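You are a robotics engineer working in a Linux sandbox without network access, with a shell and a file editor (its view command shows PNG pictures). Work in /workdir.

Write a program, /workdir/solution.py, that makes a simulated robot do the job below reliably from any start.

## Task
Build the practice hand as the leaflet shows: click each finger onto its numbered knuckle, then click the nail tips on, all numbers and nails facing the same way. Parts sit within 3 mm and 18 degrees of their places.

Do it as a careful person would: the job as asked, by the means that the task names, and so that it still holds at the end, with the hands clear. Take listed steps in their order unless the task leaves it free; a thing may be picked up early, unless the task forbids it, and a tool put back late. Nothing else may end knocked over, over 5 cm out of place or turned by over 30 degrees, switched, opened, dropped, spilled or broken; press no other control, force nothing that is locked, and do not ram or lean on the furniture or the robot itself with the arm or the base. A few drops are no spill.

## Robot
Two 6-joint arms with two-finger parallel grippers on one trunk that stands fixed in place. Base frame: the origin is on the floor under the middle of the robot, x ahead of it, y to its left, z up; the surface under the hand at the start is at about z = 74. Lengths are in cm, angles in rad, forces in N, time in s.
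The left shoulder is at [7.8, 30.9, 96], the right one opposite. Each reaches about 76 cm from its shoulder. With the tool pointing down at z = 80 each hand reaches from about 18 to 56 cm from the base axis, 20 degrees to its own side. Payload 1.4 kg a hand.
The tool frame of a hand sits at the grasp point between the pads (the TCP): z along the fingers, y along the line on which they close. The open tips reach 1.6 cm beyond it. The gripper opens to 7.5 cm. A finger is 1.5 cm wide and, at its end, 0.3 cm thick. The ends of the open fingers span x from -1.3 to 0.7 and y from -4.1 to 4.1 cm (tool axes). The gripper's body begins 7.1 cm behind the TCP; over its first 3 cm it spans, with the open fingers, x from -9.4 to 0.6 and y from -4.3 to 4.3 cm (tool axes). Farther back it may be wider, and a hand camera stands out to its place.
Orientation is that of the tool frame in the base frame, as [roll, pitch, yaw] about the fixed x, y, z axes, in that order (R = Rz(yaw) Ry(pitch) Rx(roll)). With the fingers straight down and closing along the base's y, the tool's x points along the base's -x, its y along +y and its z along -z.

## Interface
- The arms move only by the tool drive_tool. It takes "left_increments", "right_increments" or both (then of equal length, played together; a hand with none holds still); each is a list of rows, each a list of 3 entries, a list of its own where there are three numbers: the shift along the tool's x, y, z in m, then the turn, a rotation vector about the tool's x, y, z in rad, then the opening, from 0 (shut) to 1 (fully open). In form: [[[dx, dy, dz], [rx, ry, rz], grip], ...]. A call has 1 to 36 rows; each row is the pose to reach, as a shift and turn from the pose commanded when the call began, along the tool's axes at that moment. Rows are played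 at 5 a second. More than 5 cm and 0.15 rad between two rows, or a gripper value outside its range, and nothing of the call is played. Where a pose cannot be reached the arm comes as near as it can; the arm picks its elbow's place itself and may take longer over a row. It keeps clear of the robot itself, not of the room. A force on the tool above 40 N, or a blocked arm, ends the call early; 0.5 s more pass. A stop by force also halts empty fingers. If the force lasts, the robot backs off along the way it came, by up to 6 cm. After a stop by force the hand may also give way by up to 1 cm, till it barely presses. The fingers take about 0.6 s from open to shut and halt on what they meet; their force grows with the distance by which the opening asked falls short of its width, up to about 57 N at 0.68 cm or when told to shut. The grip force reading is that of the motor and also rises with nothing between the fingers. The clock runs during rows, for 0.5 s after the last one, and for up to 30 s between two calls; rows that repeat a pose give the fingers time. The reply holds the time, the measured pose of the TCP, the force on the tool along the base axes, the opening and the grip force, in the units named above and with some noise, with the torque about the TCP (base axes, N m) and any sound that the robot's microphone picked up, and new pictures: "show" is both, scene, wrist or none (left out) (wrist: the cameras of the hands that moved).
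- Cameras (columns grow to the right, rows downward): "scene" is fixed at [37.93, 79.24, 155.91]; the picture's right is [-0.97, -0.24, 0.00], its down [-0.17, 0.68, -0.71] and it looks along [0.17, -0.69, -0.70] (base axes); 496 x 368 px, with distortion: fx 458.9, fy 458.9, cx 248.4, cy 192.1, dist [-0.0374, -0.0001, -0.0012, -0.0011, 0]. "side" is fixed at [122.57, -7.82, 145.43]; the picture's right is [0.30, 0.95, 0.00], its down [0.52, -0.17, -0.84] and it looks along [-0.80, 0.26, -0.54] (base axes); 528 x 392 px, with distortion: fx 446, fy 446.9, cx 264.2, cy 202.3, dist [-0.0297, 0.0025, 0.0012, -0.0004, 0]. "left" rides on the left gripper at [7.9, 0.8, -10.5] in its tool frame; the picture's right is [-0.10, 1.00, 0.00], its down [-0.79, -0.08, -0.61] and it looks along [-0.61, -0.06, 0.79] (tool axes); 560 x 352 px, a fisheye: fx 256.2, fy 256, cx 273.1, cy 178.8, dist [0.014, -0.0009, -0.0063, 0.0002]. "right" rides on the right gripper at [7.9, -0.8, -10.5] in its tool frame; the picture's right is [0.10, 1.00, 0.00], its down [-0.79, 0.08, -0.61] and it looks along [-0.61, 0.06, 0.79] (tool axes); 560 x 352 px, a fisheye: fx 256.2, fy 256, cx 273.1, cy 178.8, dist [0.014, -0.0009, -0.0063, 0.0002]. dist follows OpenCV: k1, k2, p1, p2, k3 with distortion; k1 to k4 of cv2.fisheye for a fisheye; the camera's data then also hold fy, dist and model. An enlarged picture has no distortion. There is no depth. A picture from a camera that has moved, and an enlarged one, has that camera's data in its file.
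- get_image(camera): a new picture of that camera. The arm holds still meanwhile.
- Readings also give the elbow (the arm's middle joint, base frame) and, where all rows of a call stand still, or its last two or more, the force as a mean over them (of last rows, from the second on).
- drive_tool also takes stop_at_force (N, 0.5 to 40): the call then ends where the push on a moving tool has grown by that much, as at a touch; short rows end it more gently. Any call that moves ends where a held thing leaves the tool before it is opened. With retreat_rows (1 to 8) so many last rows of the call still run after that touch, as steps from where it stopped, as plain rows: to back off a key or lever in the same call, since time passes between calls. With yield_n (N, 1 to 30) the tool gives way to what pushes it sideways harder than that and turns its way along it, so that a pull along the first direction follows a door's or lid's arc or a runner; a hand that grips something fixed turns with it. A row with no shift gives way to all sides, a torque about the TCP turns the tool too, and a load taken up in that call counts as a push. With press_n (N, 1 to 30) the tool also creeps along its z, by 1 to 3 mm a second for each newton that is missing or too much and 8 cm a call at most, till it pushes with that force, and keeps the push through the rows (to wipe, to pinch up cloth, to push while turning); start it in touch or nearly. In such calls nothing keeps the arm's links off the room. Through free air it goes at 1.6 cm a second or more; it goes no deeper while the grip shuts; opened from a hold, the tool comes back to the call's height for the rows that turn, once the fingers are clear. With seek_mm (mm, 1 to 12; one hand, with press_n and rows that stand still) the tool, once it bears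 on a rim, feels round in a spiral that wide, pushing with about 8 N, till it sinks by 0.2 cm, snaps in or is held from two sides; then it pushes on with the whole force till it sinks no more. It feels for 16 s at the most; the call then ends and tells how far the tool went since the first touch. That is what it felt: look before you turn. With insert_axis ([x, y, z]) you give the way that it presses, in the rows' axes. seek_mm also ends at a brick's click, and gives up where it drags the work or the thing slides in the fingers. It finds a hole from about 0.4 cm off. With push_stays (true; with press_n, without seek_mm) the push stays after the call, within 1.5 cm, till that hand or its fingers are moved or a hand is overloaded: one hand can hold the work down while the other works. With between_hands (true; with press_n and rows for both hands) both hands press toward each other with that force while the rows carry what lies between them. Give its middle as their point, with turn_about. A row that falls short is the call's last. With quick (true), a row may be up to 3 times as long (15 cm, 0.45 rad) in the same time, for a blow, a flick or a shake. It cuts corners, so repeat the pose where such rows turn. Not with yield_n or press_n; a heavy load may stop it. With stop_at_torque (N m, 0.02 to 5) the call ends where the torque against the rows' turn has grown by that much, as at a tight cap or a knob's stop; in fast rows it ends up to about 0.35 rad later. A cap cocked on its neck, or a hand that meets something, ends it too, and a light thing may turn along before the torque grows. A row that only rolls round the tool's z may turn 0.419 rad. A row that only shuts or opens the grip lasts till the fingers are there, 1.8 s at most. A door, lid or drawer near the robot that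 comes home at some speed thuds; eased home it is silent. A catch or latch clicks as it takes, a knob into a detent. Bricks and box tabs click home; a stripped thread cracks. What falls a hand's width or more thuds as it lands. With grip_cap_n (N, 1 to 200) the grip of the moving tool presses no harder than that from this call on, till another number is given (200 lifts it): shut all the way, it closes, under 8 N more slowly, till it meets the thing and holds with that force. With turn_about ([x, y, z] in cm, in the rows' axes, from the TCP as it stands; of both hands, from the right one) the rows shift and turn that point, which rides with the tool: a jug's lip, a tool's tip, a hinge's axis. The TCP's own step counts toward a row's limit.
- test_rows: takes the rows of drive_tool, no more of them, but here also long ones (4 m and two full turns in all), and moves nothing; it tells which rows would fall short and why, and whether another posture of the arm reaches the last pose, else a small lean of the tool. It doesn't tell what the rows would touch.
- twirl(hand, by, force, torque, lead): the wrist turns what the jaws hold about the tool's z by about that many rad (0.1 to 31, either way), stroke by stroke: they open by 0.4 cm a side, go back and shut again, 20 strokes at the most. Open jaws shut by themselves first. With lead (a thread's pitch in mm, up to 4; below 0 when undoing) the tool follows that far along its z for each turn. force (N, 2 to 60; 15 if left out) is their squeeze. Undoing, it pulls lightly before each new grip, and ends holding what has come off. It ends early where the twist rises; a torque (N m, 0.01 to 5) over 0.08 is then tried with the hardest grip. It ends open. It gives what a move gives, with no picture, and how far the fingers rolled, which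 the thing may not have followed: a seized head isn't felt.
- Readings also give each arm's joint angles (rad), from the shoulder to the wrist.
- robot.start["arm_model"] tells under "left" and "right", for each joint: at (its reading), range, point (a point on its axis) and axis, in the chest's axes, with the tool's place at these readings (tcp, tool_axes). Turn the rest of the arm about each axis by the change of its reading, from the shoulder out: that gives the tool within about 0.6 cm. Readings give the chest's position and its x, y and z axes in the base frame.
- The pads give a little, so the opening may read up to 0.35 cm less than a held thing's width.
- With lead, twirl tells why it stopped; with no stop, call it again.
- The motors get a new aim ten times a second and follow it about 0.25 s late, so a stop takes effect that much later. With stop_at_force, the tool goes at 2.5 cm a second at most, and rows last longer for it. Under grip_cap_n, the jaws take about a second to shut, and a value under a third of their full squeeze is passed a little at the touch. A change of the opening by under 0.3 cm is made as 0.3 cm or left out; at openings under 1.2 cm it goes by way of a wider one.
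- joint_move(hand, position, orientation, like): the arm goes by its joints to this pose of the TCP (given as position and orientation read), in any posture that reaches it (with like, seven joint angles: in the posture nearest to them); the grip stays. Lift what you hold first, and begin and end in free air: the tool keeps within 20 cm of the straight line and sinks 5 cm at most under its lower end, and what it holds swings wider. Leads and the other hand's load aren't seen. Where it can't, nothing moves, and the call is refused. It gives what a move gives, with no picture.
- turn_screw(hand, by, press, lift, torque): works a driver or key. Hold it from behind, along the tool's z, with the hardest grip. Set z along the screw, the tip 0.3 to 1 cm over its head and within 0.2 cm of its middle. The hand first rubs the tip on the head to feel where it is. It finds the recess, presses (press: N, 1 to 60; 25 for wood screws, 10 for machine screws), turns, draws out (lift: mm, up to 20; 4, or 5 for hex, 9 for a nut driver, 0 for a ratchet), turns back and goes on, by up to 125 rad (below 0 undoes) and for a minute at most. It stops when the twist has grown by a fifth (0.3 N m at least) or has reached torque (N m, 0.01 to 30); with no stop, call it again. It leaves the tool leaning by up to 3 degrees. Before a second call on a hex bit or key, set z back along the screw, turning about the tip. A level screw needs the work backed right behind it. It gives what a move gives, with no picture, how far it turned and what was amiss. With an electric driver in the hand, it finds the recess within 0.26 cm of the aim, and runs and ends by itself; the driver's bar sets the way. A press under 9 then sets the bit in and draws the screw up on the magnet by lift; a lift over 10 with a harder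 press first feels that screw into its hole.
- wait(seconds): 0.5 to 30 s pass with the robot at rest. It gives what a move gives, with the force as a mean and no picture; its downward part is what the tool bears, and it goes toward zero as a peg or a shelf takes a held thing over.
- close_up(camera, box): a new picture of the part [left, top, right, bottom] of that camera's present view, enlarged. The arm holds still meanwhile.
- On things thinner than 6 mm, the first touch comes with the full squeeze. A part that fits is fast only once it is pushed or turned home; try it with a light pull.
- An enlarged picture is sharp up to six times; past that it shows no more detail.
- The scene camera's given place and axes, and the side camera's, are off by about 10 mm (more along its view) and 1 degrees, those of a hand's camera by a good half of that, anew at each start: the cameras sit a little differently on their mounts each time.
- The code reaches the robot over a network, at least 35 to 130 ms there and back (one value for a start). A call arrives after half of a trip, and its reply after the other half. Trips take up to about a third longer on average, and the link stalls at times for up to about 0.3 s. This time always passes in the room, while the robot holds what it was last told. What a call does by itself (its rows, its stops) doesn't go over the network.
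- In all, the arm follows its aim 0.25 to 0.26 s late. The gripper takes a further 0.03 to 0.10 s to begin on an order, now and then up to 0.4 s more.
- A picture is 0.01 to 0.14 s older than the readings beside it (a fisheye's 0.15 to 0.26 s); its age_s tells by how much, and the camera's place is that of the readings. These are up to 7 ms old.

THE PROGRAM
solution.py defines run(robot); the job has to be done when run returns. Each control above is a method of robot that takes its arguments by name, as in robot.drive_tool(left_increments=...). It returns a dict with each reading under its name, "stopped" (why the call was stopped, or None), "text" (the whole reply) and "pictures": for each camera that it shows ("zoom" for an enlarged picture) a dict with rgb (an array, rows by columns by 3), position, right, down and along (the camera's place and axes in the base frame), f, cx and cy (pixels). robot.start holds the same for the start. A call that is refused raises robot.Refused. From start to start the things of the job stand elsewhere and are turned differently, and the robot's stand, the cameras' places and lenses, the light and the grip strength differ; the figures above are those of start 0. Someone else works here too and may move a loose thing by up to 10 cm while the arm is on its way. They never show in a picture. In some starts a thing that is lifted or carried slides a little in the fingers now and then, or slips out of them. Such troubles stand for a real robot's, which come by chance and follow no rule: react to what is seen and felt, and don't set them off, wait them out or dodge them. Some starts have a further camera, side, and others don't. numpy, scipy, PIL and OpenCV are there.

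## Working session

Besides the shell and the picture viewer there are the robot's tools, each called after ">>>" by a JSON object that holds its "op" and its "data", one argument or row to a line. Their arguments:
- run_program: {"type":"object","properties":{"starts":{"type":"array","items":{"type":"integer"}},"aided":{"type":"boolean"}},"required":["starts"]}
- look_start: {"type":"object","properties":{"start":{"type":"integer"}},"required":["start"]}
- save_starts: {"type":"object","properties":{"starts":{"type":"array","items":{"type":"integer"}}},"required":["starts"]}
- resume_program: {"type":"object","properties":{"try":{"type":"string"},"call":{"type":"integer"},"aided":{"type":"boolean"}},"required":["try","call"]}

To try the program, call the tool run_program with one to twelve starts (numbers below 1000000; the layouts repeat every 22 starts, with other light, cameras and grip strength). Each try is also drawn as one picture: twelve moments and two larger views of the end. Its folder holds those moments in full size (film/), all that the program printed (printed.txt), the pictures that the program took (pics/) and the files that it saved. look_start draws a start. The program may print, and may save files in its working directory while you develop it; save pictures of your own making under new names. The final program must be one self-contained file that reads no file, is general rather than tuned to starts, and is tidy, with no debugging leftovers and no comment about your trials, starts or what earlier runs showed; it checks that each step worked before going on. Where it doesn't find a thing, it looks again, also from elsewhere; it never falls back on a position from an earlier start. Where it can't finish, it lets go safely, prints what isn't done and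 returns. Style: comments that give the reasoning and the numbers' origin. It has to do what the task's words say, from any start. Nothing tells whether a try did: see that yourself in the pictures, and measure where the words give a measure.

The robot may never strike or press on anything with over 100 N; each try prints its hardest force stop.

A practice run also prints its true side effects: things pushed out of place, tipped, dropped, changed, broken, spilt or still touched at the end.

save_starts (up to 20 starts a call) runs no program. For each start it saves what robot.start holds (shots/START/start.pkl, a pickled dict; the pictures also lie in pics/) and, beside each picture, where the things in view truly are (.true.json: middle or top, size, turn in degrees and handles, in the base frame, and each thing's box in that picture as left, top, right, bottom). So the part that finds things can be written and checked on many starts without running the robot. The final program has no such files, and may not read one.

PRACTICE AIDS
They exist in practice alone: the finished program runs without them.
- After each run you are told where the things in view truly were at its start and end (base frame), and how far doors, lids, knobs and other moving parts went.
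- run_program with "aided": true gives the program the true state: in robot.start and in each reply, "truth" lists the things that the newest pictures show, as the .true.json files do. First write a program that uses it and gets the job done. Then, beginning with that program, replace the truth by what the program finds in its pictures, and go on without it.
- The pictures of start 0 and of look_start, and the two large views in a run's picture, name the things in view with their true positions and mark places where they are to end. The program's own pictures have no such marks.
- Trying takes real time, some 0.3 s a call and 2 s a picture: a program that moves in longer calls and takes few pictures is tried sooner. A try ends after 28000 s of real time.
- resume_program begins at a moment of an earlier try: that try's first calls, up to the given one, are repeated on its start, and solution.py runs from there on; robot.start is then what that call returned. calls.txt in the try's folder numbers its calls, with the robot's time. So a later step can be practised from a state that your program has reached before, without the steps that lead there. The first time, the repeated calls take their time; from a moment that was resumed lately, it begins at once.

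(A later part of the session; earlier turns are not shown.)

```bash
cd /workdir; ls; cat mk.sh; wc -l src/*.py; cat src/a_core.py
```

```text
dev
mk.sh
mont.py
overview.txt
pics
runs
shots
solution.py
src
start0
cat src/a_core.py src/b_arm.py src/c_job.py src/x_dbg.py > solution.py; python3 -c "import ast;ast.parse(open('solution.py').read())"
  353 src/a_core.py
  189 src/b_arm.py
  294 src/c_job.py
   16 src/e10.py
   13 src/e11.py
   77 src/e3.py
   32 src/e4.py
   27 src/e5.py
   16 src/e6.py
    8 src/e7.py
   10 src/e8.py
   11 src/e9.py
   60 src/ej.py
  311 src/old_a_core.py
  136 src/old_b_arm.py
   24 src/old_x_dbg.py
   72 src/x_dbg.py
 1649 total
import re
from functools import partial

import cv2
import numpy as np
from scipy.spatial.transform import Rotation

# ---------------------------------------------------------------- poses


def turn(v):
    return cv2.Rodrigues(np.asarray(v, float))[0]


def turn_vector(R):
    return Rotation.from_matrix(R).as_rotvec()


def pose(p=(0, 0, 0), R=np.eye(3)):
    T = np.eye(4)
    T[:3, :3], T[:3, 3] = R, p
    return T


def inverse(T):
    return pose(-T[:3, :3].T @ T[:3, 3], T[:3, :3].T)


def apply(T, P):
    return np.asarray(P, float) @ T[:3, :3].T + T[:3, 3]


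def unit(v):
    return v / (np.linalg.norm(v, axis=-1, keepdims=True) + 1e-12)


def nudge(T, d):
    """T shifted by d[:3] and turned by d[3:], in its own axes."""
    return T @ pose(d[:3], turn(d[3:]))


def offset(A, B):
    """The nudge that takes pose A to pose B."""
    D = inverse(A) @ B
    return np.r_[D[:3, 3], turn_vector(D[:3, :3])]


def leaning(azimuth, tilt):
    """Tool axes with the fingers leaning from straight down toward an azimuth (degrees), closing level."""
    return turn([0, 0, np.radians(azimuth)]) @ turn([0, -np.radians(tilt), 0]) @ np.diag([-1., 1, -1])


# ---------------------------------------------------------------- shapes

class Solid:
    """A stack of convex rings. Knows its visible edges and what it hides."""

    def __init__(self, rings, creases=(), skip=(), boxy=False, traced=True):
        rings = np.asarray(rings, float)
        self.traced, self.boxy = traced, boxy
        mid = rings.mean(1, keepdims=True)
        cap = np.ones_like(rings[:1])
        V = self.corners = np.concatenate([mid[:1] * cap, rings, mid[-1:] * cap])
        W = np.roll(V, -1, 1)
        N = unit(np.cross(W[1:] - V[:-1], V[1:] - W[:-1]))
        self.normals = N * np.sign(N[0, 0] @ (mid[0, 0] - mid[-1, 0]))
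        self.levels = (self.normals * (V[1:] + V[:-1] + W[1:] + W[:-1]) / 4).sum(-1)
        self.crease = np.isin(np.arange(len(rings)), creases)
        self.used = ~np.isin(np.arange(len(rings)), skip)
        # Each slice between two rings is convex. It is taken a little small, so as not to hide its own edges.
        up = self.normals[-1, 0]
        h = mid[:, 0] @ up
        self.wall_normals = np.concatenate([self.normals[1:-1], np.tile([up, -up], (len(h) - 1, 1, 1))], 1)
        self.wall_levels = np.c_[self.levels[1:-1] - 0.015, h[1:] + 1e-3, 1e-3 - h[:-1]]
        self.wall_levels[-1, -2] -= 0.015
        self.wall_levels[0, -1] -= 0.015
        self.centre = mid.mean((0, 1))
        self.radius = np.linalg.norm(rings - self.centre, axis=-1).max()

    def edges(self, eye):
        """Both ends of the outlines and creases that face the eye."""
        front = self.normals @ eye > self.levels
        V, W = self.corners, np.roll(self.corners, -1, 1)
        a, b = front[1:-1], np.roll(front[1:-1], 1, 1)
        along = (a != b) | (a & b & self.boxy)
        around = ((front[1:] != front[:-1]) | (front[1:] & self.crease[:, None])) & self.used[:, None]
        return np.r_[V[1:-2][along], V[1:-1][around]], np.r_[V[2:-1][along], W[1:-1][around]]

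    def hides(self, eye, P, grow=0.):
        d, w = P - eye, self.centre - eye
        a, r = unit(d) @ w, self.radius + grow
        near = np.nonzero((w @ w - a * a < r * r) & (a - r < np.linalg.norm(d, axis=1)))[0]
        hidden = np.zeros(len(P), bool)
        if len(near):
            rate = np.einsum('bpk,nk->nbp', self.wall_normals, d[near])
            t = (self.wall_levels + grow - self.wall_normals @ eye) / np.where(rate == 0, 1e-12, rate)
            hidden[near] = (np.where(rate < 0, t, 0).max(2) < np.where(rate >= 0, t, 1).min(2)).any(1)
        return hidden


ROUND = np.c_[np.cos(np.arange(32) * np.pi / 16), np.sin(np.arange(32) * np.pi / 16)]


def lathe(profile, at=(0, 0, 0), **options):
    return Solid([np.c_[r * ROUND, np.full(32, z)] + at for r, z in profile], **options)


KNUCKLES = np.array([[0, -6.4, 9.4], [0, -3.225, 13.9], [0, -1.075, 14.3], [0, 1.075, 14.0], [0, 3.225, 13.2]])
KNUCKLE_RADII = [1.09, 0.985, 0.985, 0.985, 0.935]
LENGTHS = [3.6, 5.0, 6.0, 5.5, 4.0]
FINGER_RADII = [(1.02, 0.99, 1.05)] + 3 * [(0.92, 0.892, 0.922)] + [(0.855, 0.834, 0.86)]
FINGER_PEGS = np.array([(-2.8, 0, 1.4), (-2.8, -7, 1.4), (2.8, 3.5, 1.4), (-2.8, 7, 1.4), (2.8, -3.5, 1.4)])
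NAIL_PEGS = FINGER_PEGS[[4, 3, 1, 0, 2]]


def peg(at, r, h, chamfer):
    return lathe([(r, 0), (r, h - chamfer), (r - chamfer, h)], at, creases=[1])


def finger(i, at=(0, 0, 0)):
    L, (base, waist, bulge) = LENGTHS[i], FINGER_RADII[i]
    body = lathe([(base, 0), (waist, 0.39 * L), (bulge, 0.567 * L), (0.81, L)], at, creases=[3], skip=[1, 2])
    return [body, peg(np.add(at, [0, 0, L]), 0.36, 0.8, 0.11)]


def nail(at=(0, 0, 0)):
    body = lathe([(0.82, 0), (0.816, 1.45), (0.74, 1.91), (0.53, 2.33)], at, creases=[3], skip=[1, 2])
    t = np.linspace(-1, 1, 9)
    plate = Solid([np.c_[0.66 * (t * w) ** 2 - 0.885, t * w, np.full(9, z)] + at for z, w in
                   [(0.8, 0.28), (1.0, 0.645), (1.63, 0.742), (2.5, 0.716), (3.17, 0.59), (3.69, 0.27)]])
    return [body, plate]


def stand():
    solids = [lathe([(5.96, 0), (5.96, 1.46), (5.7, 1.6)])]
    for at, r, foot in zip(KNUCKLES, KNUCKLE_RADII, [8.2] + 4 * [12.9]):
        solids.append(lathe([(r, foot - at[2]), (r, -0.1), (r - 0.1, 0)], at, creases=[1], skip=[0]))
        solids.append(peg(at, 0.425, 1.2, 0.13))
    oval = np.sign(ROUND) * abs(ROUND) ** 0.6
    palm = [(1.8, 2.6, 1.4), (1.6, 2.4, 4.5), (1.7, 3.7, 7), (1.5, 4.3, 10.5), (1.2, 4.2, 12.9)]
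    solids.append(Solid([np.c_[oval * (a, b), np.full(32, z)] for a, b, z in palm], traced=False))
    ball = [(1.3, -2, 4.8), (1.2, -4.5, 7), (1, -6, 8.5)]
    solids.append(Solid([np.c_[ROUND * (r, 1.3 * r) + (0, y), np.full(32, z)] for r, y, z in ball], traced=False))
    return solids


def block():
    square = np.array([(-1, -1), (1, -1), (1, 1), (-1, 1)])
    return [Solid([np.c_[square * (4.8 - cut, 9.2 - cut), np.full(4, z)]
                   for cut, z in [(0, 0), (0, 1.25), (0.15, 1.4)]], creases=[1], skip=[0])]


def jaws(opening):
    rings = [(-3.6, -5.14, 0.24, 1.79), (-1.15, -2.93, 0.1, 0.77), (0.2, -1.7, 0.01, 0.53),
             (1.5, -0.45, 0.01, 0.31), (1.6, -0.35, 0.01, 0.26)]
    y = opening / 2
    return [Solid([[(back, s * (y + inner), z), (0.7, s * (y + inner), z), (0.7, s * (y + outer), z),
                    (back, s * (y + 0.6 * outer + 0.06), z)] for z, back, inner, outer in rings], boxy=True, skip=[0])
            for s in (-1, 1)]


# ---------------------------------------------------------------- matching shapes to pictures

class Picture:
    def __init__(self, shot):
        self.shot, self.rgb, self.f = shot, shot['rgb'], shot['f']
        self.fisheye = shot.get('model') == 'fisheye'
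        self.centre = np.array([shot['cx'], shot['cy']])
        self.size = np.array(self.rgb.shape[1::-1])
        axes = Rotation.from_matrix(np.c_[shot['right'], shot['down'], shot['along']]).as_matrix()
        self.place = pose(shot['position'], axes)
        smooth = cv2.GaussianBlur(self.rgb.astype(np.float32), (0, 0), 0.7 if self.fisheye else 1.1)
        r, g, b = cv2.split(2 * np.sqrt(smooth + 8))
        self.tones = np.dstack([(r + g + b) / 3, 1.5 * (r - g), (r + g) / 2 - b])

    def pixels(self, X):
        if self.fisheye:
            r = np.hypot(X[..., 0], X[..., 1]) + 1e-9
            t = np.arctan2(r, X[..., 2])
            gain = t * np.polyval([*self.shot['dist'][::-1], 1], t * t) / r
        else:
            gain = 1 / np.maximum(X[..., 2], 1e-3)
        return X[..., :2] * gain[..., None] * (self.f, self.shot.get('fy', self.f)) + self.centre

    def holds(self, u, margin=3):
        ok = ((u > margin) & (u < self.size - 1 - margin)).all(-1)
        return ok & (np.linalg.norm(u - self.centre, axis=-1) < 1.04 * self.f) if self.fisheye else ok

    def outline(self, solids, T, screens=(), gap=5, margin=3):
        eye, found = inverse(T)[:3, 3], []
        for solid in solids:
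            if solid.traced:
                a, b = solid.edges(eye)
                ray = (a + b) / 2 - eye
                length = self.f * np.linalg.norm(np.cross(b - a, ray), axis=1) / (ray * ray).sum(1)
                run = np.cumsum(length)
                at = np.arange(gap / 2, length.sum(), gap)
                k = np.searchsorted(run, at - 1e-6)
                found.append(np.c_[b[k] - ((run[k] - at) / length[k])[:, None] * (b - a)[k], unit((b - a)[k])])
        S = np.concatenate(found)
        X = apply(T, S[:, :3])
        S = S[(X[:, 2] > 2) & self.holds(self.pixels(X), margin)]
        for solid in solids:
            S = S[~solid.hides(eye, S[:, :3])]
        for group, place, grow in screens:
            for solid in group:
                S = S[~solid.hides(inverse(place)[:3, 3], apply(inverse(place) @ T, S[:, :3]), grow)]
        return S

    def trace(self, S, T):
        u = self.pixels(apply(T, S[:, :3]))
        return u, unit(self.pixels(apply(T, S[:, :3] + 0.01 * S[:, 3:])) - u)[:, ::-1] * (1, -1)

    def nearest_edge(self, u, n, spread):
        reach = int(np.ceil(2.5 * spread)) + 1
        steps = np.arange(-reach - 1, reach + 2)
        line = 0
        for side in (-1.5, 0, 1.5):
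            q = (u[:, None] + steps[:, None] * n[:, None] + side * n[:, None, ::-1] * (1, -1)).astype(np.float32)
            line = line + cv2.remap(self.tones, q, None, cv2.INTER_LINEAR, borderMode=cv2.BORDER_REPLICATE) / 3
        g = np.linalg.norm(line[:, 2:] - line[:, :-2], axis=2)
        before, mid, after = g[:, :-2], g[:, 1:-1], g[:, 2:]
        peak = (mid >= before) & (mid > after)
        off = steps[2:-2] + peak * 0.5 * (before - after) / np.minimum(before - 2 * mid + after, -1e-6)
        score = peak * mid ** 2 / (mid ** 2 + 1.44) * np.exp(-0.5 * (off / spread) ** 2)
        best = np.arange(len(u)), score.argmax(1)
        return off[best], score[best]

    def edge_maps(self, blur):
        gx, gy = cv2.Sobel(self.tones, -1, 1, 0) / 4, cv2.Sobel(self.tones, -1, 0, 1) / 4
        a, b, c = (gx * gx).sum(2), (gy * gy).sum(2), (gx * gy).sum(2)
        strength, angle = (a + b) / (a + b + 1.44), np.arctan2(2 * c, a - b)
        maps = []
        for k in range(12):
            m = (strength * np.maximum(np.cos(angle - k * np.pi / 6), 0) ** 3).astype(np.float32)
            m = cv2.GaussianBlur(cv2.dilate(m, np.ones((2 * blur + 1,) * 2)), (0, 0), blur)
            maps.append(m - 0.7 * cv2.blur(m, (12 * blur + 1,) * 2))
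        return np.array(maps)

    def search(self, solids, T, about, reach, screens=(), rolls=(0,), scales=(1,), blur=2):
        pivot = apply(T, about)
        S = self.outline(solids, T, screens, gap=7, margin=-reach / 2)
        pad = 2 * reach + 120
        maps = np.pad(self.edge_maps(blur), ((0, 0), (pad, pad), (pad, pad)))
        best = -np.inf, T, np.zeros(2)
        for roll in rolls:
            for scale in scales:
                trial = pose(pivot * (scale - 1), turn(unit(pivot) * roll)) @ T
                u, n = self.trace(S, trial)
                bins = np.round(np.arctan2(n[:, 1], n[:, 0]) * 12 / np.pi).astype(int) % 12
                votes = np.zeros((2 * reach // blur + 1,) * 2)
                for (x, y), k in zip(np.round(u).astype(int) + pad, bins):
                    if reach <= x < maps.shape[2] - reach and reach <= y < maps.shape[1] - reach:
                        votes += maps[k, y - reach:y + reach + 1:blur, x - reach:x + reach + 1:blur]
                if votes.max() > best[0]:
                    row, column = np.unravel_index(votes.argmax(), votes.shape)
                    best = votes.max(), trial, np.array([column, row]) * blur - reach
        _, T, shift = best
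        goal = self.pixels(pivot) + shift
        for _ in range(4):
            X = apply(T, about)
            u = self.pixels(X)
            slope = np.array([self.pixels(turn(1e-4 * a) @ X) - u for a in np.eye(3)]).T / 1e-4
            T = pose(R=turn(np.linalg.pinv(slope, 1e-3) @ (goal - u))) @ T
        return T

    def fit(self, solids, T, expected, doubt, screens=(), spreads=(5, 4, 3, 2.5, 2, 1.5, 1.2, 1, 1)):
        prior = np.linalg.inv(doubt)
        for k, spread in enumerate(spreads):
            if k % 3 == 0:
                S = self.outline(solids, T, screens)
                if len(S) < 12:
                    return expected, doubt, 0.
            u, n = self.trace(S, T)
            miss, score = self.nearest_edge(u, n, spread)
            J = np.array([((self.pixels(apply(nudge(T, d), S[:, :3])) - u) * n).sum(1) for d in 1e-4 * np.eye(6)]).T / 1e-4
            weighted = J.T * score / (1.5 * spread) ** 2
            info = prior + weighted @ J
            T = nudge(T, np.linalg.solve(info, weighted @ miss - prior @ offset(expected, T)))
        return T, np.linalg.inv(info), score.mean()

    def agreement(self, solids, T, screens=()):
        """The share of a shape's visible outline that lies on an edge in the picture."""
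        S = self.outline(solids, T, screens, gap=3)
        return self.nearest_edge(*self.trace(S, T), 1)[1].mean() if len(S) > 8 else 0.

    def spots(self, camera, level, disc):
        """Likely places (x, y, yaw) of the stand's dark disc or of a wooden block, from a plan view at that height."""
        step = 0.4
        x, y = np.meshgrid(np.arange(20, 78, step), np.arange(-60, 85, step))
        u = self.pixels(apply(inverse(camera), np.dstack([x, y, np.full_like(x, level)])))
        plan = cv2.remap(self.rgb, u.astype(np.float32), None, cv2.INTER_LINEAR)
        red, _, blue = cv2.split(cv2.GaussianBlur(np.log(plan + np.float32(15)), (0, 0), 1))
        if disc:
            tone, yaws = -np.maximum(red, blue), [0.]
            sides = [(6 * ROUND[k:k + 8], ROUND[k:k + 8]) for k in (4, 12, 20)]
        else:
            tone, yaws = red - blue, np.radians(np.arange(-88, 90, 4))
            run = np.linspace(-0.85, 0.85, 16)[:, None]
            sides = [((n + run * n[::-1]) * (4.8, 9.2), n) for n in np.array([(1, 0), (-1, 0), (0, 1), (0, -1)])]
        contrast = []
        for yaw in yaws:
            steps = []
            for rim, normal in sides:
                kernel = np.zeros((61, 61), np.float32)
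                for sign in (1, -1):
                    cells = np.round((rim - sign * 0.9 * normal) @ turn([0, 0, yaw])[:2, :2].T / step).astype(int) + 30
                    np.add.at(kernel, (cells[:, 1], cells[:, 0]), sign / len(rim))
                steps.append(cv2.filter2D(tone, -1, kernel))
            contrast.append(np.min(steps, 0))
        best, found = np.max(contrast, 0) * self.holds(u, 15) * (x < 70), []
        while len(found) < 3 and best.max() > 0.1:
            k = np.unravel_index(best.argmax(), best.shape)
            found.append((x[k], y[k], yaws[np.argmax([c[k] for c in contrast])]))
            best[np.hypot(x - x[k], y - y[k]) < 9] = 0
        return found


class Links:
    """Forward and inverse kinematics of one arm, from the robot's own arm model."""
    TURNING = [0, 1, 3, 4, 5, 6]

    def __init__(self, model, chest):
        self.home, self.limits = (np.array(model[k])[self.TURNING] for k in ('at', 'range'))
        self.limits[2, 0] = 0.3
        self.points = np.array(model['point'])[self.TURNING] + chest
        self.axes = unit(np.array(model['axis'])[self.TURNING])
        self.tool = pose(np.add(model['tcp'], chest), Rotation.from_matrix(np.array(model['tool_axes']).T).as_matrix())

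    def forward(self, q, slopes=False):
        T, points, axes = np.eye(4), [], []
        for point, axis, angle in zip(self.points, self.axes, q - self.home):
            points.append(apply(T, point))
            axes.append(T[:3, :3] @ axis)
            R = turn(axis * angle)
            T = T @ pose(point - R @ point, R)
        T = T @ self.tool
        return (T, np.c_[np.cross(axes, T[:3, 3] - np.array(points)), axes].T) if slopes else T

    def solve(self, goal, q):
        """Joint angles for a pose, and what is missed (cm, with a radian counted as 20 cm)."""
        weight = np.repeat([1, 20], 3)
        for _ in range(60):
            T, J = self.forward(q, True)
            miss = weight * np.r_[goal[:3, 3] - T[:3, 3], turn_vector(goal[:3, :3] @ T[:3, :3].T)]
            J = J * weight[:, None]
            pull = J.T @ miss
            J = J * ~np.where(pull < 0, q <= self.limits[:, 0], q >= self.limits[:, 1])
            step = np.linalg.solve(J.T @ J + (0.5 + 10 * np.linalg.norm(miss)) * np.eye(6), J.T @ miss)
            q = np.clip(q + step / max(1, abs(step).max() / 0.4), *self.limits.T)
            if abs(step).max() < 1e-5:
                break
        return q, np.linalg.norm(miss)
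```

```bash
cd /workdir; cat src/b_arm.py
```

```text
# ---------------------------------------------------------------- the arms

STIFFNESS = np.array([80, 80, 80, 10, 10, 10.])
FRICTION = np.array([6, 16, 11, 12, 6, 7]) / 1000
BACKLASH = 0.0029
FLEX = 0.05
STAND, FINGER_BLOCK, NAIL_BLOCK = range(3)


class Trouble(Exception):
    pass


class Belief:
    """Kalman estimate of the board's height, of x, y and yaw of the three things on it and of the arms' joint errors."""

    def __init__(self):
        self.x = np.r_[74.8, np.zeros(21)]
        self.P = np.diag(np.r_[0.7, np.ones(9), np.tile([.02, .015, .02, .03, .04, .04], 2)] ** 2)

    def place(self, body, x=None):
        x = self.x if x is None else x
        a, b, yaw = x[1 + 3 * body:4 + 3 * body]
        return pose((a, b, x[0]), turn([0, 0, yaw]))

    def guess(self, body, spot):
        slots = np.arange(3) + 1 + 3 * body
        self.x[slots], self.P[slots], self.P[:, slots] = spot, 0, 0
        self.unsettle(body, 2, 0.1)

    def unsettle(self, body, shift, yaw):
        slots = np.arange(3) + 1 + 3 * body
        self.P[slots, slots] += np.square([shift, shift, yaw])

    def expect(self, view):
        T = view(self.x)
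        H = np.array([offset(T, view(self.x + d)) for d in 1e-5 * np.eye(len(self.x))]).T / 1e-5
        return T, H, H @ self.P @ H.T

    def learn(self, view, seen, doubt):
        T, H, S = self.expect(view)
        gain = self.P @ H.T @ np.linalg.inv(S)
        self.P = self.P - gain @ (S - doubt) @ gain.T
        for _ in range(3):
            self.x = self.x + gain @ offset(view(self.x), seen)


class Arm:
    def __init__(self, robot, side, belief):
        self.robot, self.side, self.belief = robot, side, belief
        self.links = Links(robot.start['arm_model'][side], robot.start['chest position'])
        self.slots = np.arange(6) + (10 if side == 'left' else 16)
        self.q = self.aim = self.links.home
        self.grip, self.slack, self.sounds, self.adrift = 1., 0., '', True
        self.kicks = np.outer([-1, 1], [0.005, 0.018, 0.012])
        self.note(robot.start)
        self.whole = Picture(robot.start['pictures'][side])
        self.mount = self.calibrate()

    def calibrate(self):
        told, shape, tips = inverse(self.whole.place) @ self.read, jaws(7.5), np.array([0, 0, 1.])
        found = self.whole.search(shape, told, tips, 24, scales=np.arange(0.88, 1.13, 0.03), blur=1)
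        found = pose(apply(found, tips) - told[:3, :3] @ tips, told[:3, :3])
        return inverse(self.whole.fit(shape, found, found, np.diag([1, 1, 1, 1e-4, 1e-4, 1e-4]),
                                      spreads=(3, 2, 2, 1.5, 1.5, 1, 1, 1))[0])

    def note(self, reply):
        self.reply, self.opening = reply, reply[self.side + '_gripper_width']
        self.sounds += ' '.join(re.findall('heard:.*', reply['text']))
        self.read = pose(reply[self.side + '_position'],
                         Rotation.from_euler('xyz', reply[self.side + '_orientation']).as_matrix())
        q = self.links.solve(self.read, self.q)[0]
        self.slack = np.clip(self.slack - (q[0] - self.q[0]), -BACKLASH, BACKLASH)
        self.belief.P[self.slots, self.slots] += min(0.005, 0.012 * abs(q - self.q).max()) ** 2
        self.q = q

    def error(self, x=None):
        """What the joints' true angles have beyond their readings."""
        return (self.belief.x if x is None else x)[self.slots] + np.r_[self.slack, FLEX * (self.q - self.aim)[1:]]

    def tool(self, x=None):
        return self.links.forward(self.q + self.error(x))

    def levers(self, q, point):
        """How a point of the tool shifts with each joint (cm/rad)."""
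        T, J = self.links.forward(q, True)
        return J[:3] + np.cross(J[3:].T, T[:3, :3] @ point).T

    def reaches(self, goal):
        q, miss = self.links.solve(goal, self.links.home)
        return miss < 0.05 and abs(q[:, None] - self.links.limits).min() > 0.04

    def picture(self, centre=None, half=0):
        """The wrist camera's view; with a centre (camera axes) an enlarged part of it."""
        if half:
            u = np.clip(self.whole.pixels(centre), half, self.whole.size - half)
            box = [float(v) for v in (*(u - half), *(u + half))]
            picture = Picture(self.robot.close_up(camera=self.side, box=box)['pictures']['zoom'])
        else:
            picture = Picture(self.robot.get_image(camera=self.side)['pictures'][self.side])
        self.belief.P[self.slots, self.slots] += 0.0015 ** 2
        return picture

    def anchor(self):
        if self.adrift:
            self.aim, self.adrift = self.q, False
            self.note(self.robot.joint_move(
                hand=self.side, position=self.read[:3, 3].tolist(), like=self.reply[self.side + '_joint angles'],
                orientation=Rotation.from_matrix(self.read[:3, :3]).as_euler('xyz').tolist()))

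    def steer(self, aims):
        """Plays joint aims as rows."""
        steps = [self.aim]
        for aim in aims:
            d = offset(self.links.forward(steps[-1]), self.links.forward(aim))
            count = int(max(np.linalg.norm(d[:3]) / 4, np.linalg.norm(d[3:]) / 0.12)) + 1
            steps += list(np.linspace(steps[-1], aim, count + 1)[1:])
        for k in range(1, len(steps), 36):
            part, origin = steps[k:k + 36], self.links.forward(self.aim)
            rows = [[(d[:3] / 100).tolist(), d[3:].tolist(), self.grip]
                    for d in (offset(origin, self.links.forward(aim)) for aim in part)]
            self.note(self.robot.drive_tool(**{self.side + '_increments': rows}))
            self.aim = part[-1]
            if self.reply['stopped']:
                self.aim, self.adrift = self.q, True
                return False
        return True

    def ease(self, q):
        """The aim that leaves the joints at q in the middle of their friction bands."""
        return q + np.r_[self.kicks.mean(0), 0, 0, 0]

    def move(self, *goals, stride=2.5):
        error = self.error()
        T, q, lead, aims = self.tool(), self.q, 0, []
        for goal in goals:
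            d = offset(T, goal)
            count = int(max(np.linalg.norm(d[:3]) / stride, np.linalg.norm(d[3:]) / 0.08)) + 1
            for k in range(1, count + 1):
                step = turn(T[:3, :3] @ d[3:] * k / count) @ T[:3, :3]
                change = self.links.solve(pose(apply(T, d[:3] * k / count), step), q + error)[0] - error - q
                lead = lead + (np.sign(change) * FRICTION - lead) * np.minimum(1, abs(change) / 0.004)
                q = q + change
                aims.append(self.ease(q) + lead)
            T = goal
        return self.steer(aims + [aims[-1], self.ease(q), self.ease(q)])

    def trim(self, point, target, above=0., within=(0.1, 0.2, 0.08), tries=8):
        for k in range(tries + 1):
            J = self.levers(self.q + self.error(), point)[:, :3]
            change = np.linalg.solve(J, target - apply(self.tool(), point))
            change[1] += above / J[2, 1]
            off = abs(change) * np.hypot(*J[:2]) / within
            off[1] = abs(change[1] * J[2, 1]) / within[1]
            if off.max() < 1 or k == tries:
                return off.max() < 1
            busy, before, way = np.nonzero(off > 0.7)[0], self.q, np.sign(change)
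            side = (way[busy] > 0).astype(int)
            goal = before.copy()
            goal[busy] += change[busy]
            kick = self.ease(goal)
            kick[busy] = goal[busy] + self.kicks[side, busy] + np.clip(change, -0.008, 0.008)[busy]
            aims = np.array([kick, self.ease(goal), self.ease(goal)])
            if 0 in busy:
                aims[:, 0] = np.linspace(self.aim[0], goal[0] + self.kicks[side[0], 0], 4)[1:]
            if not self.steer(aims):
                return False
            short = np.clip(0.7 * (goal - self.q)[busy], -0.004, 0.004)
            limits = np.sort(way[busy, None] * [0.002, 0.034]).T
            self.kicks[side, busy] = np.clip(self.kicks[side, busy] + short, *limits)

    def lower(self, point, by):
        """Lowers a point of the tool (or lifts it) by the shoulder alone."""
        goal = self.q - np.eye(6)[1] * by / self.levers(self.q, point)[2, 1]
        push = self.ease(goal) + np.sign(goal - self.q) * FRICTION
        return self.steer([*np.linspace(self.ease(self.q), push, 5)[1:], push])

    def press(self, point, level, forces):
        """Winds up the soft joints so that a point of the tool, held at that level, pushes with these forces (N) in turn."""
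        error, T = self.error(), self.tool()
        q = self.links.solve(pose([0, 0, level - apply(T, point)[2]]) @ T, self.q + error)[0]
        give = self.levers(q, point) / 100 / STIFFNESS
        return self.steer([self.ease(q - error) + force @ give for force in forces])

    def open_to(self, width):
        self.grip = min(1., width / 7.5)
        return self.steer([self.aim] * 6)
```

```bash
cd /workdir; cat src/c_job.py; cat src/x_dbg.py; cat src/e11.py
```

```text
# ---------------------------------------------------------------- the job

FINGER_NAMES = ['thumb', 'index finger', 'middle finger', 'ring finger', 'little finger']
COLOURS = ['red', 'blue', 'yellow', 'green', 'purple']
ORDER = [0, 1, 4, 2, 3]

FINGER_GRASPS = [[('left', 5, 45, .7, 2.9)],
                 [('left', -20, 42, .6, 3.7)],
                 [('left', -58, 42, .9, 4.7), ('left', -48, 42, .9, 5.0)],
                 [('left', -62, 45, .9, 5.1), ('left', -54, 45, .9, 5.1)],
                 [('left', -45, 42, .7, 3.2)]]
NAIL_GRASPS = [[('left', 3, 48, .9, 1.9), ('right', 14, 48, .9, 1.9)],
               [('left', -68, 35, .3, 2.1), ('left', -60, 35, .3, 2.1), ('right', 58, 52, .9, 1.9)],
               [('left', -60, 48, .9, 1.9)],
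               [('left', -66, 48, .9, 1.9), ('left', -60, 48, .9, 1.9)],
               [('left', -55, 45, .9, 1.9)]]
OVERVIEWS = [((36, 15, 103), 0, 15), ((34, -2, 103), -25, 20), ((36, 38, 103), 0, 15), ((42, 15, 106), 0, 25)]
UP = np.array([0, 0, 1.])


class Part:
    def __init__(self, i, is_nail):
        self.done = False
        if is_nail:
            self.name, self.shape, self.grasps = COLOURS[i] + ' nail tip', nail, NAIL_GRASPS[i]
            self.body, self.at, self.seat = NAIL_BLOCK, NAIL_PEGS[i], KNUCKLES[i] + LENGTHS[i] * UP
            self.height, self.width, self.peg = 3.7, 1.64, 0.8
        else:
            self.name, self.shape, self.grasps = FINGER_NAMES[i], partial(finger, i), FINGER_GRASPS[i]
            self.body, self.at, self.seat = FINGER_BLOCK, FINGER_PEGS[i], KNUCKLES[i]
            self.height, self.width, self.peg = LENGTHS[i] + 0.8, 2 * FINGER_RADII[i][2], 1.2


def grasp(azimuth, tilt, ahead, height):
    return pose(turn([0, 0, np.radians(azimuth)]) @ [-ahead, 0, height], leaning(azimuth, tilt))


class Job:
    def __init__(self, robot):
        self.belief = Belief()
        self.arms = {side: Arm(robot, side, self.belief) for side in ('left', 'right')}
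        self.arm = self.arms['left']
        self.parts = [Part(i, is_nail) for is_nail in (False, True) for i in ORDER]
        self.bodies = [stand(),
                       block() + [peg(at, 0.4, 1.0, 0.12) for at in FINGER_PEGS],
                       block() + [peg(at, 0.34, 0.6, 0.1) for at in NAIL_PEGS]]
        self.found = set()
        self.held = self.hold = self.first_hold = None

    # ---- seeing

    def solids(self, body):
        return self.bodies[body] + [s for part in self.parts if part.body == body for s in part.shape(part.at)]

    def view(self, body):
        return lambda x: inverse(self.arm.tool(x) @ self.arm.mount) @ self.belief.place(body, x)

    def screens(self, body):
        """What may hide a body: the jaws, what they hold and the other bodies."""
        tool = inverse(self.arm.mount)
        screens = [(jaws(self.arm.opening), tool, 0.15)]
        screens += [(self.solids(other), self.view(other)(self.belief.x), 0.15) for other in self.found - {body}]
        return screens + ([(self.held.shape(), tool @ self.hold, 0.1)] if self.held else [])

    def match(self, picture, body, about, reach, solids=None):
        expected, _, doubt = self.belief.expect(self.view(body))
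        solids, screens = solids or self.solids(body), self.screens(body)
        best = picture.fit(solids, expected, expected, doubt, screens)
        if reach:
            wide = reach > 20
            T = picture.search(solids, expected, about, reach, screens, rolls=np.radians([-6, -3, 0, 3, 6] if wide else [0]),
                               scales=(0.94, 1, 1.06) if wide else (0.97, 1, 1.03))
            best = max(best, picture.fit(solids, T, expected, doubt, screens), key=lambda fit: fit[2])
        return best

    def look(self, body, about, reach=12, half=0):
        """Corrects the belief from a wrist picture. Gives the picture, or None if the body isn't where expected."""
        picture = self.arm.picture(apply(self.view(body)(self.belief.x), about), half)
        T, doubt, score = self.match(picture, body, about, reach)
        if score < 0.55:
            return None
        self.belief.learn(self.view(body), T, doubt)
        return picture

    def locate(self, body):
        """Finds a body anywhere on the board, from above."""
        self.use(self.arms['left'])
        self.found.discard(body)
        self.arm.grip = 1.
        for at, azimuth, tilt in OVERVIEWS:
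            self.rise()
            self.arm.move(pose(at, leaning(azimuth, tilt)))
            picture, fits = self.arm.picture(), []
            for x, y, yaw in picture.spots(self.arm.tool() @ self.arm.mount, self.belief.x[0] + 1.4, body == STAND):
                for extra in (-0.3, -0.15, 0, 0.15, 0.3) if body == STAND else (0, np.pi):
                    self.belief.guess(body, (x, y, yaw + extra))
                    T, doubt, score = self.match(picture, body, (0, 0, 0), 12)
                    fits.append((score, (x, y, yaw + extra), T, doubt))
            if fits:
                score, spot, T, doubt = max(fits, key=lambda fit: fit[0])
                if score > 0.62:
                    self.belief.guess(body, spot)
                    self.belief.learn(self.view(body), T, doubt)
                    self.found.add(body)
                    return
        raise Trouble('the %s was not found' % ['hand stand', 'finger block', 'nail block'][body])

    def check_hold(self, picture):
        """Finds how the part sits in the jaws."""
        camera, solids = inverse(self.arm.mount), self.held.shape()
        screens = [self.screens(STAND)[0], (self.solids(STAND), self.view(STAND)(self.belief.x), 0.05)]
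        expected = camera @ self.first_hold
        T, _, score = picture.fit(solids, camera @ self.hold, expected, np.diag([.06, .06, .1, .012, .012, .01]) ** 2, screens)
        start = picture.search(solids, expected, UP, 40, screens, rolls=np.radians([-4, 0, 4]), scales=(0.94, 1, 1.06))
        slid, _, slid_score = picture.fit(solids, start, expected, np.diag([.3, .3, .5, .1, .1, .01]) ** 2, screens)
        self.dbg = (score, slid_score, offset(expected, T), offset(expected, slid))
        if slid_score > score + 0.1:
            T, score, self.first_hold = slid, slid_score, self.arm.mount @ slid
        self.hold = self.arm.mount @ T
        return score > 0.45

    # ---- moving about

    def rise(self):
        T = self.arm.tool()
        if T[2, 3] < 101:
            self.arm.move(pose((103 - T[2, 3]) * UP) @ T)
        self.arm.anchor()

    def park(self):
        self.rise()
        self.arm.move(pose((26, 48 if self.arm.side == 'left' else -48, 103), leaning(0, 10)))

    def use(self, arm):
        if arm is not self.arm:
            self.park()
            self.arm = arm

    def travel(self, goal):
        """Goes up clear of the blocks' parts, along a lane 6 cm in front of the hand, and in and down to the goal."""
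        self.arm.anchor()
        frame = self.belief.place(STAND)
        start, end = (inverse(frame) @ T for T in (self.arm.tool(), goal))
        floor = 1.4 + max([1] + [part.height for part in self.parts if part.body not in (STAND, None)]) + 3
        if self.held:
            floor += max(0, start[2, 3] - (start @ self.hold)[2, 3] - 1.5)
        path = [pose((min(T[0, 3], x), T[1, 3], max(T[2, 3], floor)), T[:3, :3])
                for T, x in ((start, np.inf), (start, -6), (end, -6), (end, np.inf))]
        return self.arm.move(*[frame @ T for T in path], goal)

    # ---- one part

    def choose(self, part):
        for side, *numbers in part.grasps:
            G = grasp(*numbers)
            ends = [self.belief.place(part.body) @ pose(part.at), self.belief.place(STAND) @ pose(part.seat)]
            if all(self.arms[side].reaches(pose(up * UP) @ T @ G) for T in ends for up in (0, 5)):
                break
        self.use(self.arms[side])
        return G

    def pick(self, part):
        body = part.body
        if body not in self.found:
            self.locate(body)
        G = self.choose(part)
        arm, middle = self.arm, part.at + 2 * UP
        hover = max(other.height for other in self.parts if other.body == body) + 3 - G[2, 3]

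        def goal(up):
            return self.belief.place(body) @ pose(part.at + up * UP) @ G

        arm.grip = 4.2 / 7.5
        self.travel(goal(hover))
        if not self.look(body, middle, reach=40):
            self.found.discard(body)
            return False
        arm.move(goal(hover), goal(0), stride=1.2)
        for _ in range(2):
            if not self.look(body, middle):
                self.found.discard(body)
                return False
            if np.linalg.norm(offset(arm.tool(), goal(0))[3:]) > 0.025:
                arm.move(goal(0))
            before = arm.tool()
            arm.trim(np.zeros(3), goal(0)[:3, 3], within=(0.15, 0.12, 0.1))
            if np.linalg.norm(offset(before, arm.tool())[:3]) < 0.3:
                break
        arm.open_to(0)
        self.belief.unsettle(body, 0.1, 0.01)
        if abs(arm.opening + 0.15 - part.width) > 0.3 or not self.look(body, middle):
            arm.open_to(4.2)
            arm.move(goal(hover), stride=1.2)
            return False
        self.held, part.body = part, None
        self.hold = self.first_hold = inverse(arm.tool()) @ self.belief.place(body) @ pose(part.at)
        arm.move(pose(2 * UP) @ arm.tool(), stride=0.4)
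        self.belief.unsettle(body, 0.1, 0.01)
        return True

    def base(self):
        """Where the held part's foot is, from its seat."""
        return (inverse(self.belief.place(STAND)) @ self.arm.tool() @ self.hold)[:3, 3] - self.held.seat

    def inspect(self):
        if self.arm.opening < 0.8:
            raise Trouble('the %s slipped out of the jaws' % self.held.name)
        picture = self.look(STAND, self.held.seat + 2 * UP, reach=16, half=85)
        return picture and self.check_hold(picture)

    def fit_on(self, part):
        arm, gap = self.arm, 0.5
        arm.sounds = ''

        def seat(*shift):
            return self.belief.place(STAND) @ pose(part.seat + shift)

        def goal(*shift):
            return seat(*shift) @ inverse(self.hold)

        self.travel(goal(-3, 0, part.peg + 1))
        if not self.look(STAND, part.seat, reach=40):
            raise Trouble('the hand stand is not where it was')
        self.inspect()
        arm.move(goal(-1.5, 0, part.peg + 0.8), goal(0, 0, part.peg + 0.8), stride=0.7)
        for attempt in range(6):
            for _ in range(3):
                self.inspect()
                if np.linalg.norm(offset(arm.tool(), goal(0, 0, 0))[3:]) > 0.03:
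                    arm.move(goal(0, 0, part.peg + 0.8))
                before = self.base()
                arm.trim(self.hold[:3, 3], seat(0, 0, part.peg)[:3, 3], gap)
                if np.hypot(*(self.base() - before)[:2]) < 0.15:
                    break
            arm.lower(self.hold[:3, 3], self.base()[2] - part.peg + 0.3)
            if self.work_on(part) and self.click_home(part):
                return
            arm.steer([arm.ease(arm.q)] * 2)
            arm.move(goal(*self.base()[:2], part.peg + 0.8), stride=0.4)
        raise Trouble('the %s would not go on' % part.name)

    def push(self, forces):
        level = apply(self.belief.place(STAND), self.held.seat)[2] + max(0.15, self.base()[2] - 0.2)
        self.arm.press(self.hold[:3, 3], level, forces)
        self.belief.unsettle(STAND, 0.03, 0.005)

    def work_on(self, part):
        circle = [np.array([3 * np.cos(t), 3 * np.sin(t), -6]) for t in np.arange(9) * np.pi / 4]
        for _ in range(3):
            self.push([-4 * UP] + circle + [-6 * UP])
            if np.hypot(*self.base()[:2]) > 0.55:
                break
            if self.base()[2] < 0.35:
                return True
        return False

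    def click_home(self, part):
        for peak in (14, 21, 27, 33):
            if 'snap' in self.arm.sounds or self.base()[2] > 0.5 or np.hypot(*self.base()[:2]) > 0.55:
                break
            ramp = np.r_[np.linspace(6, peak, 2 + peak // 5)[1:], peak, np.linspace(peak, 4, 2 + peak // 8)[1:]]
            self.push([-f * UP for f in ramp])
        return 'snap' in self.arm.sounds

    def let_go(self, part):
        arm = self.arm
        arm.steer([arm.ease(arm.q)] * 2)
        arm.open_to(part.width + 0.4)
        part.body, part.at, self.held = STAND, part.seat, None
        frame = self.belief.place(STAND)
        T = inverse(frame) @ arm.tool()
        clear = part.seat[2] + part.height + 2.5 - T[2, 3]
        arm.move(frame @ pose((-0.3, 0, clear)) @ T, frame @ pose((-4, 0, clear)) @ T, stride=0.8)
        part.done = True

    def build(self):
        self.arm = self.arms['right']
        self.locate(STAND)
        for part in self.parts:
            if not any(self.pick(part) for _ in range(4)):
                raise Trouble('the %s could not be picked up' % part.name)
            self.fit_on(part)
            self.let_go(part)
        self.park()


def run(robot):
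    job = Job(robot)
    try:
        job.build()
    except Trouble as trouble:
        print('Stopped:', trouble)


# ---- dev hooks
import pickle, time as _tm
_T0 = _tm.time()
np.set_printoptions(precision=2, suppress=True, linewidth=200)
_N = [0]; _F = open('log.txt', 'w'); _T = [0]
def log(*a): print('%6.1f %4.0f %3.0f' % (_T[0], _tm.time() - _T0, _tm.process_time()), *a, file=_F, flush=True)
def wrap(cls, name):
    def deco(f):
        old = getattr(cls, name); setattr(cls, name, lambda self, *a, **k: f(old, self, *a, **k))
    return deco
def overlay(pic, items, name):
    im = pic.rgb[:, :, ::-1].copy()
    for solids, T, screens in items:
        S = pic.outline(solids, T, screens, gap=6)
        if not len(S): continue
        u, n = pic.trace(S, T); r, w = pic.nearest_edge(u, n, 1.2)
        for p, ww in zip(u, w): cv2.circle(im, tuple(np.round(p * 16).astype(int)), 12, (0, 255, 0) if ww > .3 else (0, 0, 255), -1, cv2.LINE_AA, 4)
    f = 'v%03d_%s' % (_N[0], name); cv2.imwrite(f + '.jpg', im); return f
@wrap(Arm, 'note')
def _(old, s, r):
    old(s, r); _T[0] = r['time']; _N[0] += r is not s.robot.start
    if r.get('stopped'): log('#%d' % _N[0], 'STOPPED', r['stopped']); print('STOPPED', r['time'], r['stopped'])
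    for h in re.findall('heard:.*', r['text']): log('#%d' % _N[0], h); 'snap' in h or print(r['time'], h)
@wrap(Arm, 'picture')
def _(old, s, *a, **k):
    _N[0] += 1; s.last = old(s, *a, **k); return s.last
@wrap(Arm, 'trim')
def _(old, s, point, target, *a, **k):
    n = _N[0]; m0 = apply(s.tool(), point) - target; r = old(s, point, target, *a, **k)
    log('   trim', r, _N[0] - n, m0, '->', apply(s.tool(), point) - target, (s.kicks.T * 1000).round().tolist()); return r
@wrap(Arm, 'move')
def _(old, s, *g, **k):
    r = old(s, *g, **k); d = offset(g[-1], s.tool()); log('#%d' % _N[0], '  move', s.side, len(g), 'to', g[-1][:3, 3], 'miss', s.tool()[:3, 3] - g[-1][:3, 3], np.degrees(d[3:]).round(1)); return r
for _n in ('lower', 'press'):
    @wrap(Arm, _n)
    def _(old, s, *a, _n=_n, **k):
        r = old(s, *a, **k); log('#%d' % _N[0], '  ', _n, np.abs(a[-1]).max().round(2), 'base', _J[0].base() if _J[0].held else '', s.reply[s.side + '_force']); return r
_J = [None]
@wrap(Job, '__init__')
def _(old, s, r): _J[0] = s; old(s, r)
@wrap(Job, 'match')
def _(old, s, *a, **k): s.m = old(s, *a, **k); return s.m
@wrap(Job, 'look')
def _(old, s, body, about, **k):
    p = lambda: apply(inverse(s.belief.place(body)), s.arm.tool()[:3, 3]); p0 = p(); r = old(s, body, about, **k)
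    f = overlay(s.arm.last, [(s.solids(body), s.m[0], s.screens(body))], 'look') if not (s.held and k.get('half')) or not r else ''
    log('#%d' % _N[0], ' look', body, k, 'q %.2f' % s.m[2], 'corr', p() - p0, 'FAIL' if not r else ''); return r
@wrap(Job, 'check_hold')
def _(old, s, pic):
    r = old(s, pic); a, b, c, d = s.dbg; V = s.view(STAND)(s.belief.x); sc = s.screens(STAND)
    overlay(pic, [(s.solids(STAND), V, sc), (s.held.shape(), inverse(s.arm.mount) @ s.hold, [sc[0], (s.solids(STAND), V, .05)])], 'hold')
    rel = inverse(s.belief.place(STAND)) @ s.arm.tool() @ s.hold
    log('     hold %.2f %.2f' % (a, b), c[:3], np.degrees(c[3:5]).round(1), 'loose', d[:3], np.degrees(d[3:5]).round(1), 'BASE', s.base(), np.degrees(turn_vector(rel[:3, :3])).round(1)); return r
@wrap(Job, 'locate')
def _(old, s, body):
    old(s, body); log('LOCATED', body, s.belief.x[1 + 3 * body:4 + 3 * body], s.belief.x[0])
@wrap(Job, 'pick')
def _(old, s, part):
    log('PICK', part.name); r = old(s, part); log('picked', r, s.arm.side, s.arm.opening, s.hold[:3, 3] if r else '')
    if not r: print('pick failed', part.name, _T[0])
    return r
@wrap(Job, 'fit_on')
def _(old, s, part):
    n = _N[0]; old(s, part); log('ON', part.name, _N[0] - n)
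def resumed(robot, k, done):
    class Fake: start = pickle.load(open('/workdir/shots/%d/start.pkl' % (k % 22 if k >= 40 else k), 'rb'))
    j = Job(Fake)
    for a in j.arms.values(): a.robot = robot; a.note(robot.start); a.note(robot.start); a.aim = a.q; a.grip = min(1, a.opening / 7.5)
    for p in j.parts[:done]: p.done, p.body, p.at = True, STAND, p.seat
    return j

def run(robot):
    j = resumed(robot, 3, 5); j.locate(STAND); part = j.parts[5]; j.pick(part); arm = j.arm
    seat = lambda *s: j.belief.place(STAND) @ pose(part.seat + s); goal = lambda *s: seat(*s) @ inverse(j.hold)
    j.travel(goal(-3, 0, part.peg + 1)); j.look(STAND, part.seat, reach=40); j.inspect()
    arm.move(goal(-1.5, 0, part.peg + 0.8), goal(0, 0, part.peg + 0.8), stride=0.7)
    for _ in range(2):
        j.inspect(); point = j.hold[:3, 3]; arm.trim(point, seat(0, 0, part.peg)[:3, 3], .5)
    arm.lower(point, j.base()[2] - part.peg + 0.3); print('low', j.base()); j.inspect(); print('seen', j.base())
    for F in (6, 9, 12, 15, 18, 21, 25, 29):
        j.push([-F / 2 * UP] + [np.array([3 * np.cos(t), 3 * np.sin(t), -F]) for t in np.arange(9) * np.pi / 4] + [-F * UP, -F / 2 * UP, 0 * UP, 0 * UP])
        b = j.base(); j.inspect(); print(F, b, 'seen', j.base(), arm.sounds)
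        if 'snap' in arm.sounds: break
```

```bash
cd /workdir; cat src/a_core.py src/b_arm.py src/c_job.py src/x_dbg.py src/e11.py > solution.py; ls runs | tail -5
```

```text
016_start3
017_start3
018_start3
018_start8
019_start3
```

>>> {"op": "resume_program", "data": {
  "try": "018_start3",
  "call": 127
}}

```text
start 3: the program ran to its end; ended at 270 s after 35 calls; force stops 0; side effects: ph red is still touched; picture: runs/020_start3/film.png
truly, at the start (base frame, cm): practice hand stand middle [52.0, 14.2, 82.5], turned -89.0 degrees; practice thumb middle [45.4, 33.8, 78.4], turned -89.0 degrees; red nail tip middle [51.6, -8.6, 78.0], turned -89.0 degrees; practice index finger middle [45.5, 26.8, 79.1], turned -89.0 degrees; blue nail tip middle [45.9, 1.8, 78.0], turned -89.0 degrees; practice middle finger middle [50.9, 37.4, 79.6], turned -89.0 degrees; yellow nail tip middle [46.1, -12.2, 78.0], turned -89.0 degrees; practice ring finger middle [45.2, 40.8, 79.3], turned -89.0 degrees; green nail tip middle [46.0, -5.2, 78.0], turned -89.0 degrees; practice little finger middle [51.0, 30.4, 78.6], turned -89.0 degrees; purple nail tip middle [51.5, -1.6, 78.0], turned -89.0 degrees; nail peg block middle [48.8, -5.1, 75.8], turned -89.0 degrees; scrap tray middle [48.5, -27.5, 75.2], turned -90.0 degrees; finger peg block middle [48.2, 33.9, 76.0], turned -89.0 degrees
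truly, at the end (base frame, cm): practice hand stand middle [52.0, 14.2, 82.5], turned -89.0 degrees; practice thumb middle [52.1, 8.5, 86.4], turned -89.0 degrees; red nail tip middle [52.1, 8.5, 89.7], turned -88.0 degrees; practice index finger middle [52.1, 11.7, 91.6], turned -85.0 degrees; blue nail tip middle [45.8, 1.9, 78.0], turned -89.0 degrees; practice middle finger middle [52.0, 13.8, 92.5], turned -88.0 degrees; yellow nail tip middle [46.0, -12.1, 78.0], turned -89.0 degrees; practice ring finger middle [52.0, 16.0, 92.0], turned -91.0 degrees; green nail tip middle [45.9, -5.1, 78.0], turned -89.0 degrees; practice little finger middle [51.9, 18.1, 90.4], turned -87.0 degrees; purple nail tip middle [51.5, -1.5, 78.0], turned -89.0 degrees; practice hand board middle [57.0, 15.0, 74.4], turned -89.0 degrees; nail peg block middle [48.8, -5.1, 75.8], turned -89.0 degrees; finger peg block middle [48.0, 33.9, 76.0], turned -89.0 degrees; scrap tray middle [48.5, -27.5, 75.2], turned -90.0 degrees; practice hand leaflet middle [85.0, 36.0, 87.3], turned -90.0 degrees
low [-0.05 -0.02  0.73]
seen [-0.05 -0.    0.75]
6 [-0.07 -0.04  0.66] seen [-0.07 -0.01  0.64] 
9 [-0.09 -0.04  0.55] seen [-0.08 -0.01  0.58] 
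12 [-0.06 -0.03  0.52] seen [-0.08 -0.    0.49] 
15 [-0.1   0.03  0.41] seen [-0.08 -0.01  0.43] 
18 [-0.04 -0.01  0.07] seen [-0.15  0.01  0.04] heard: snap
```

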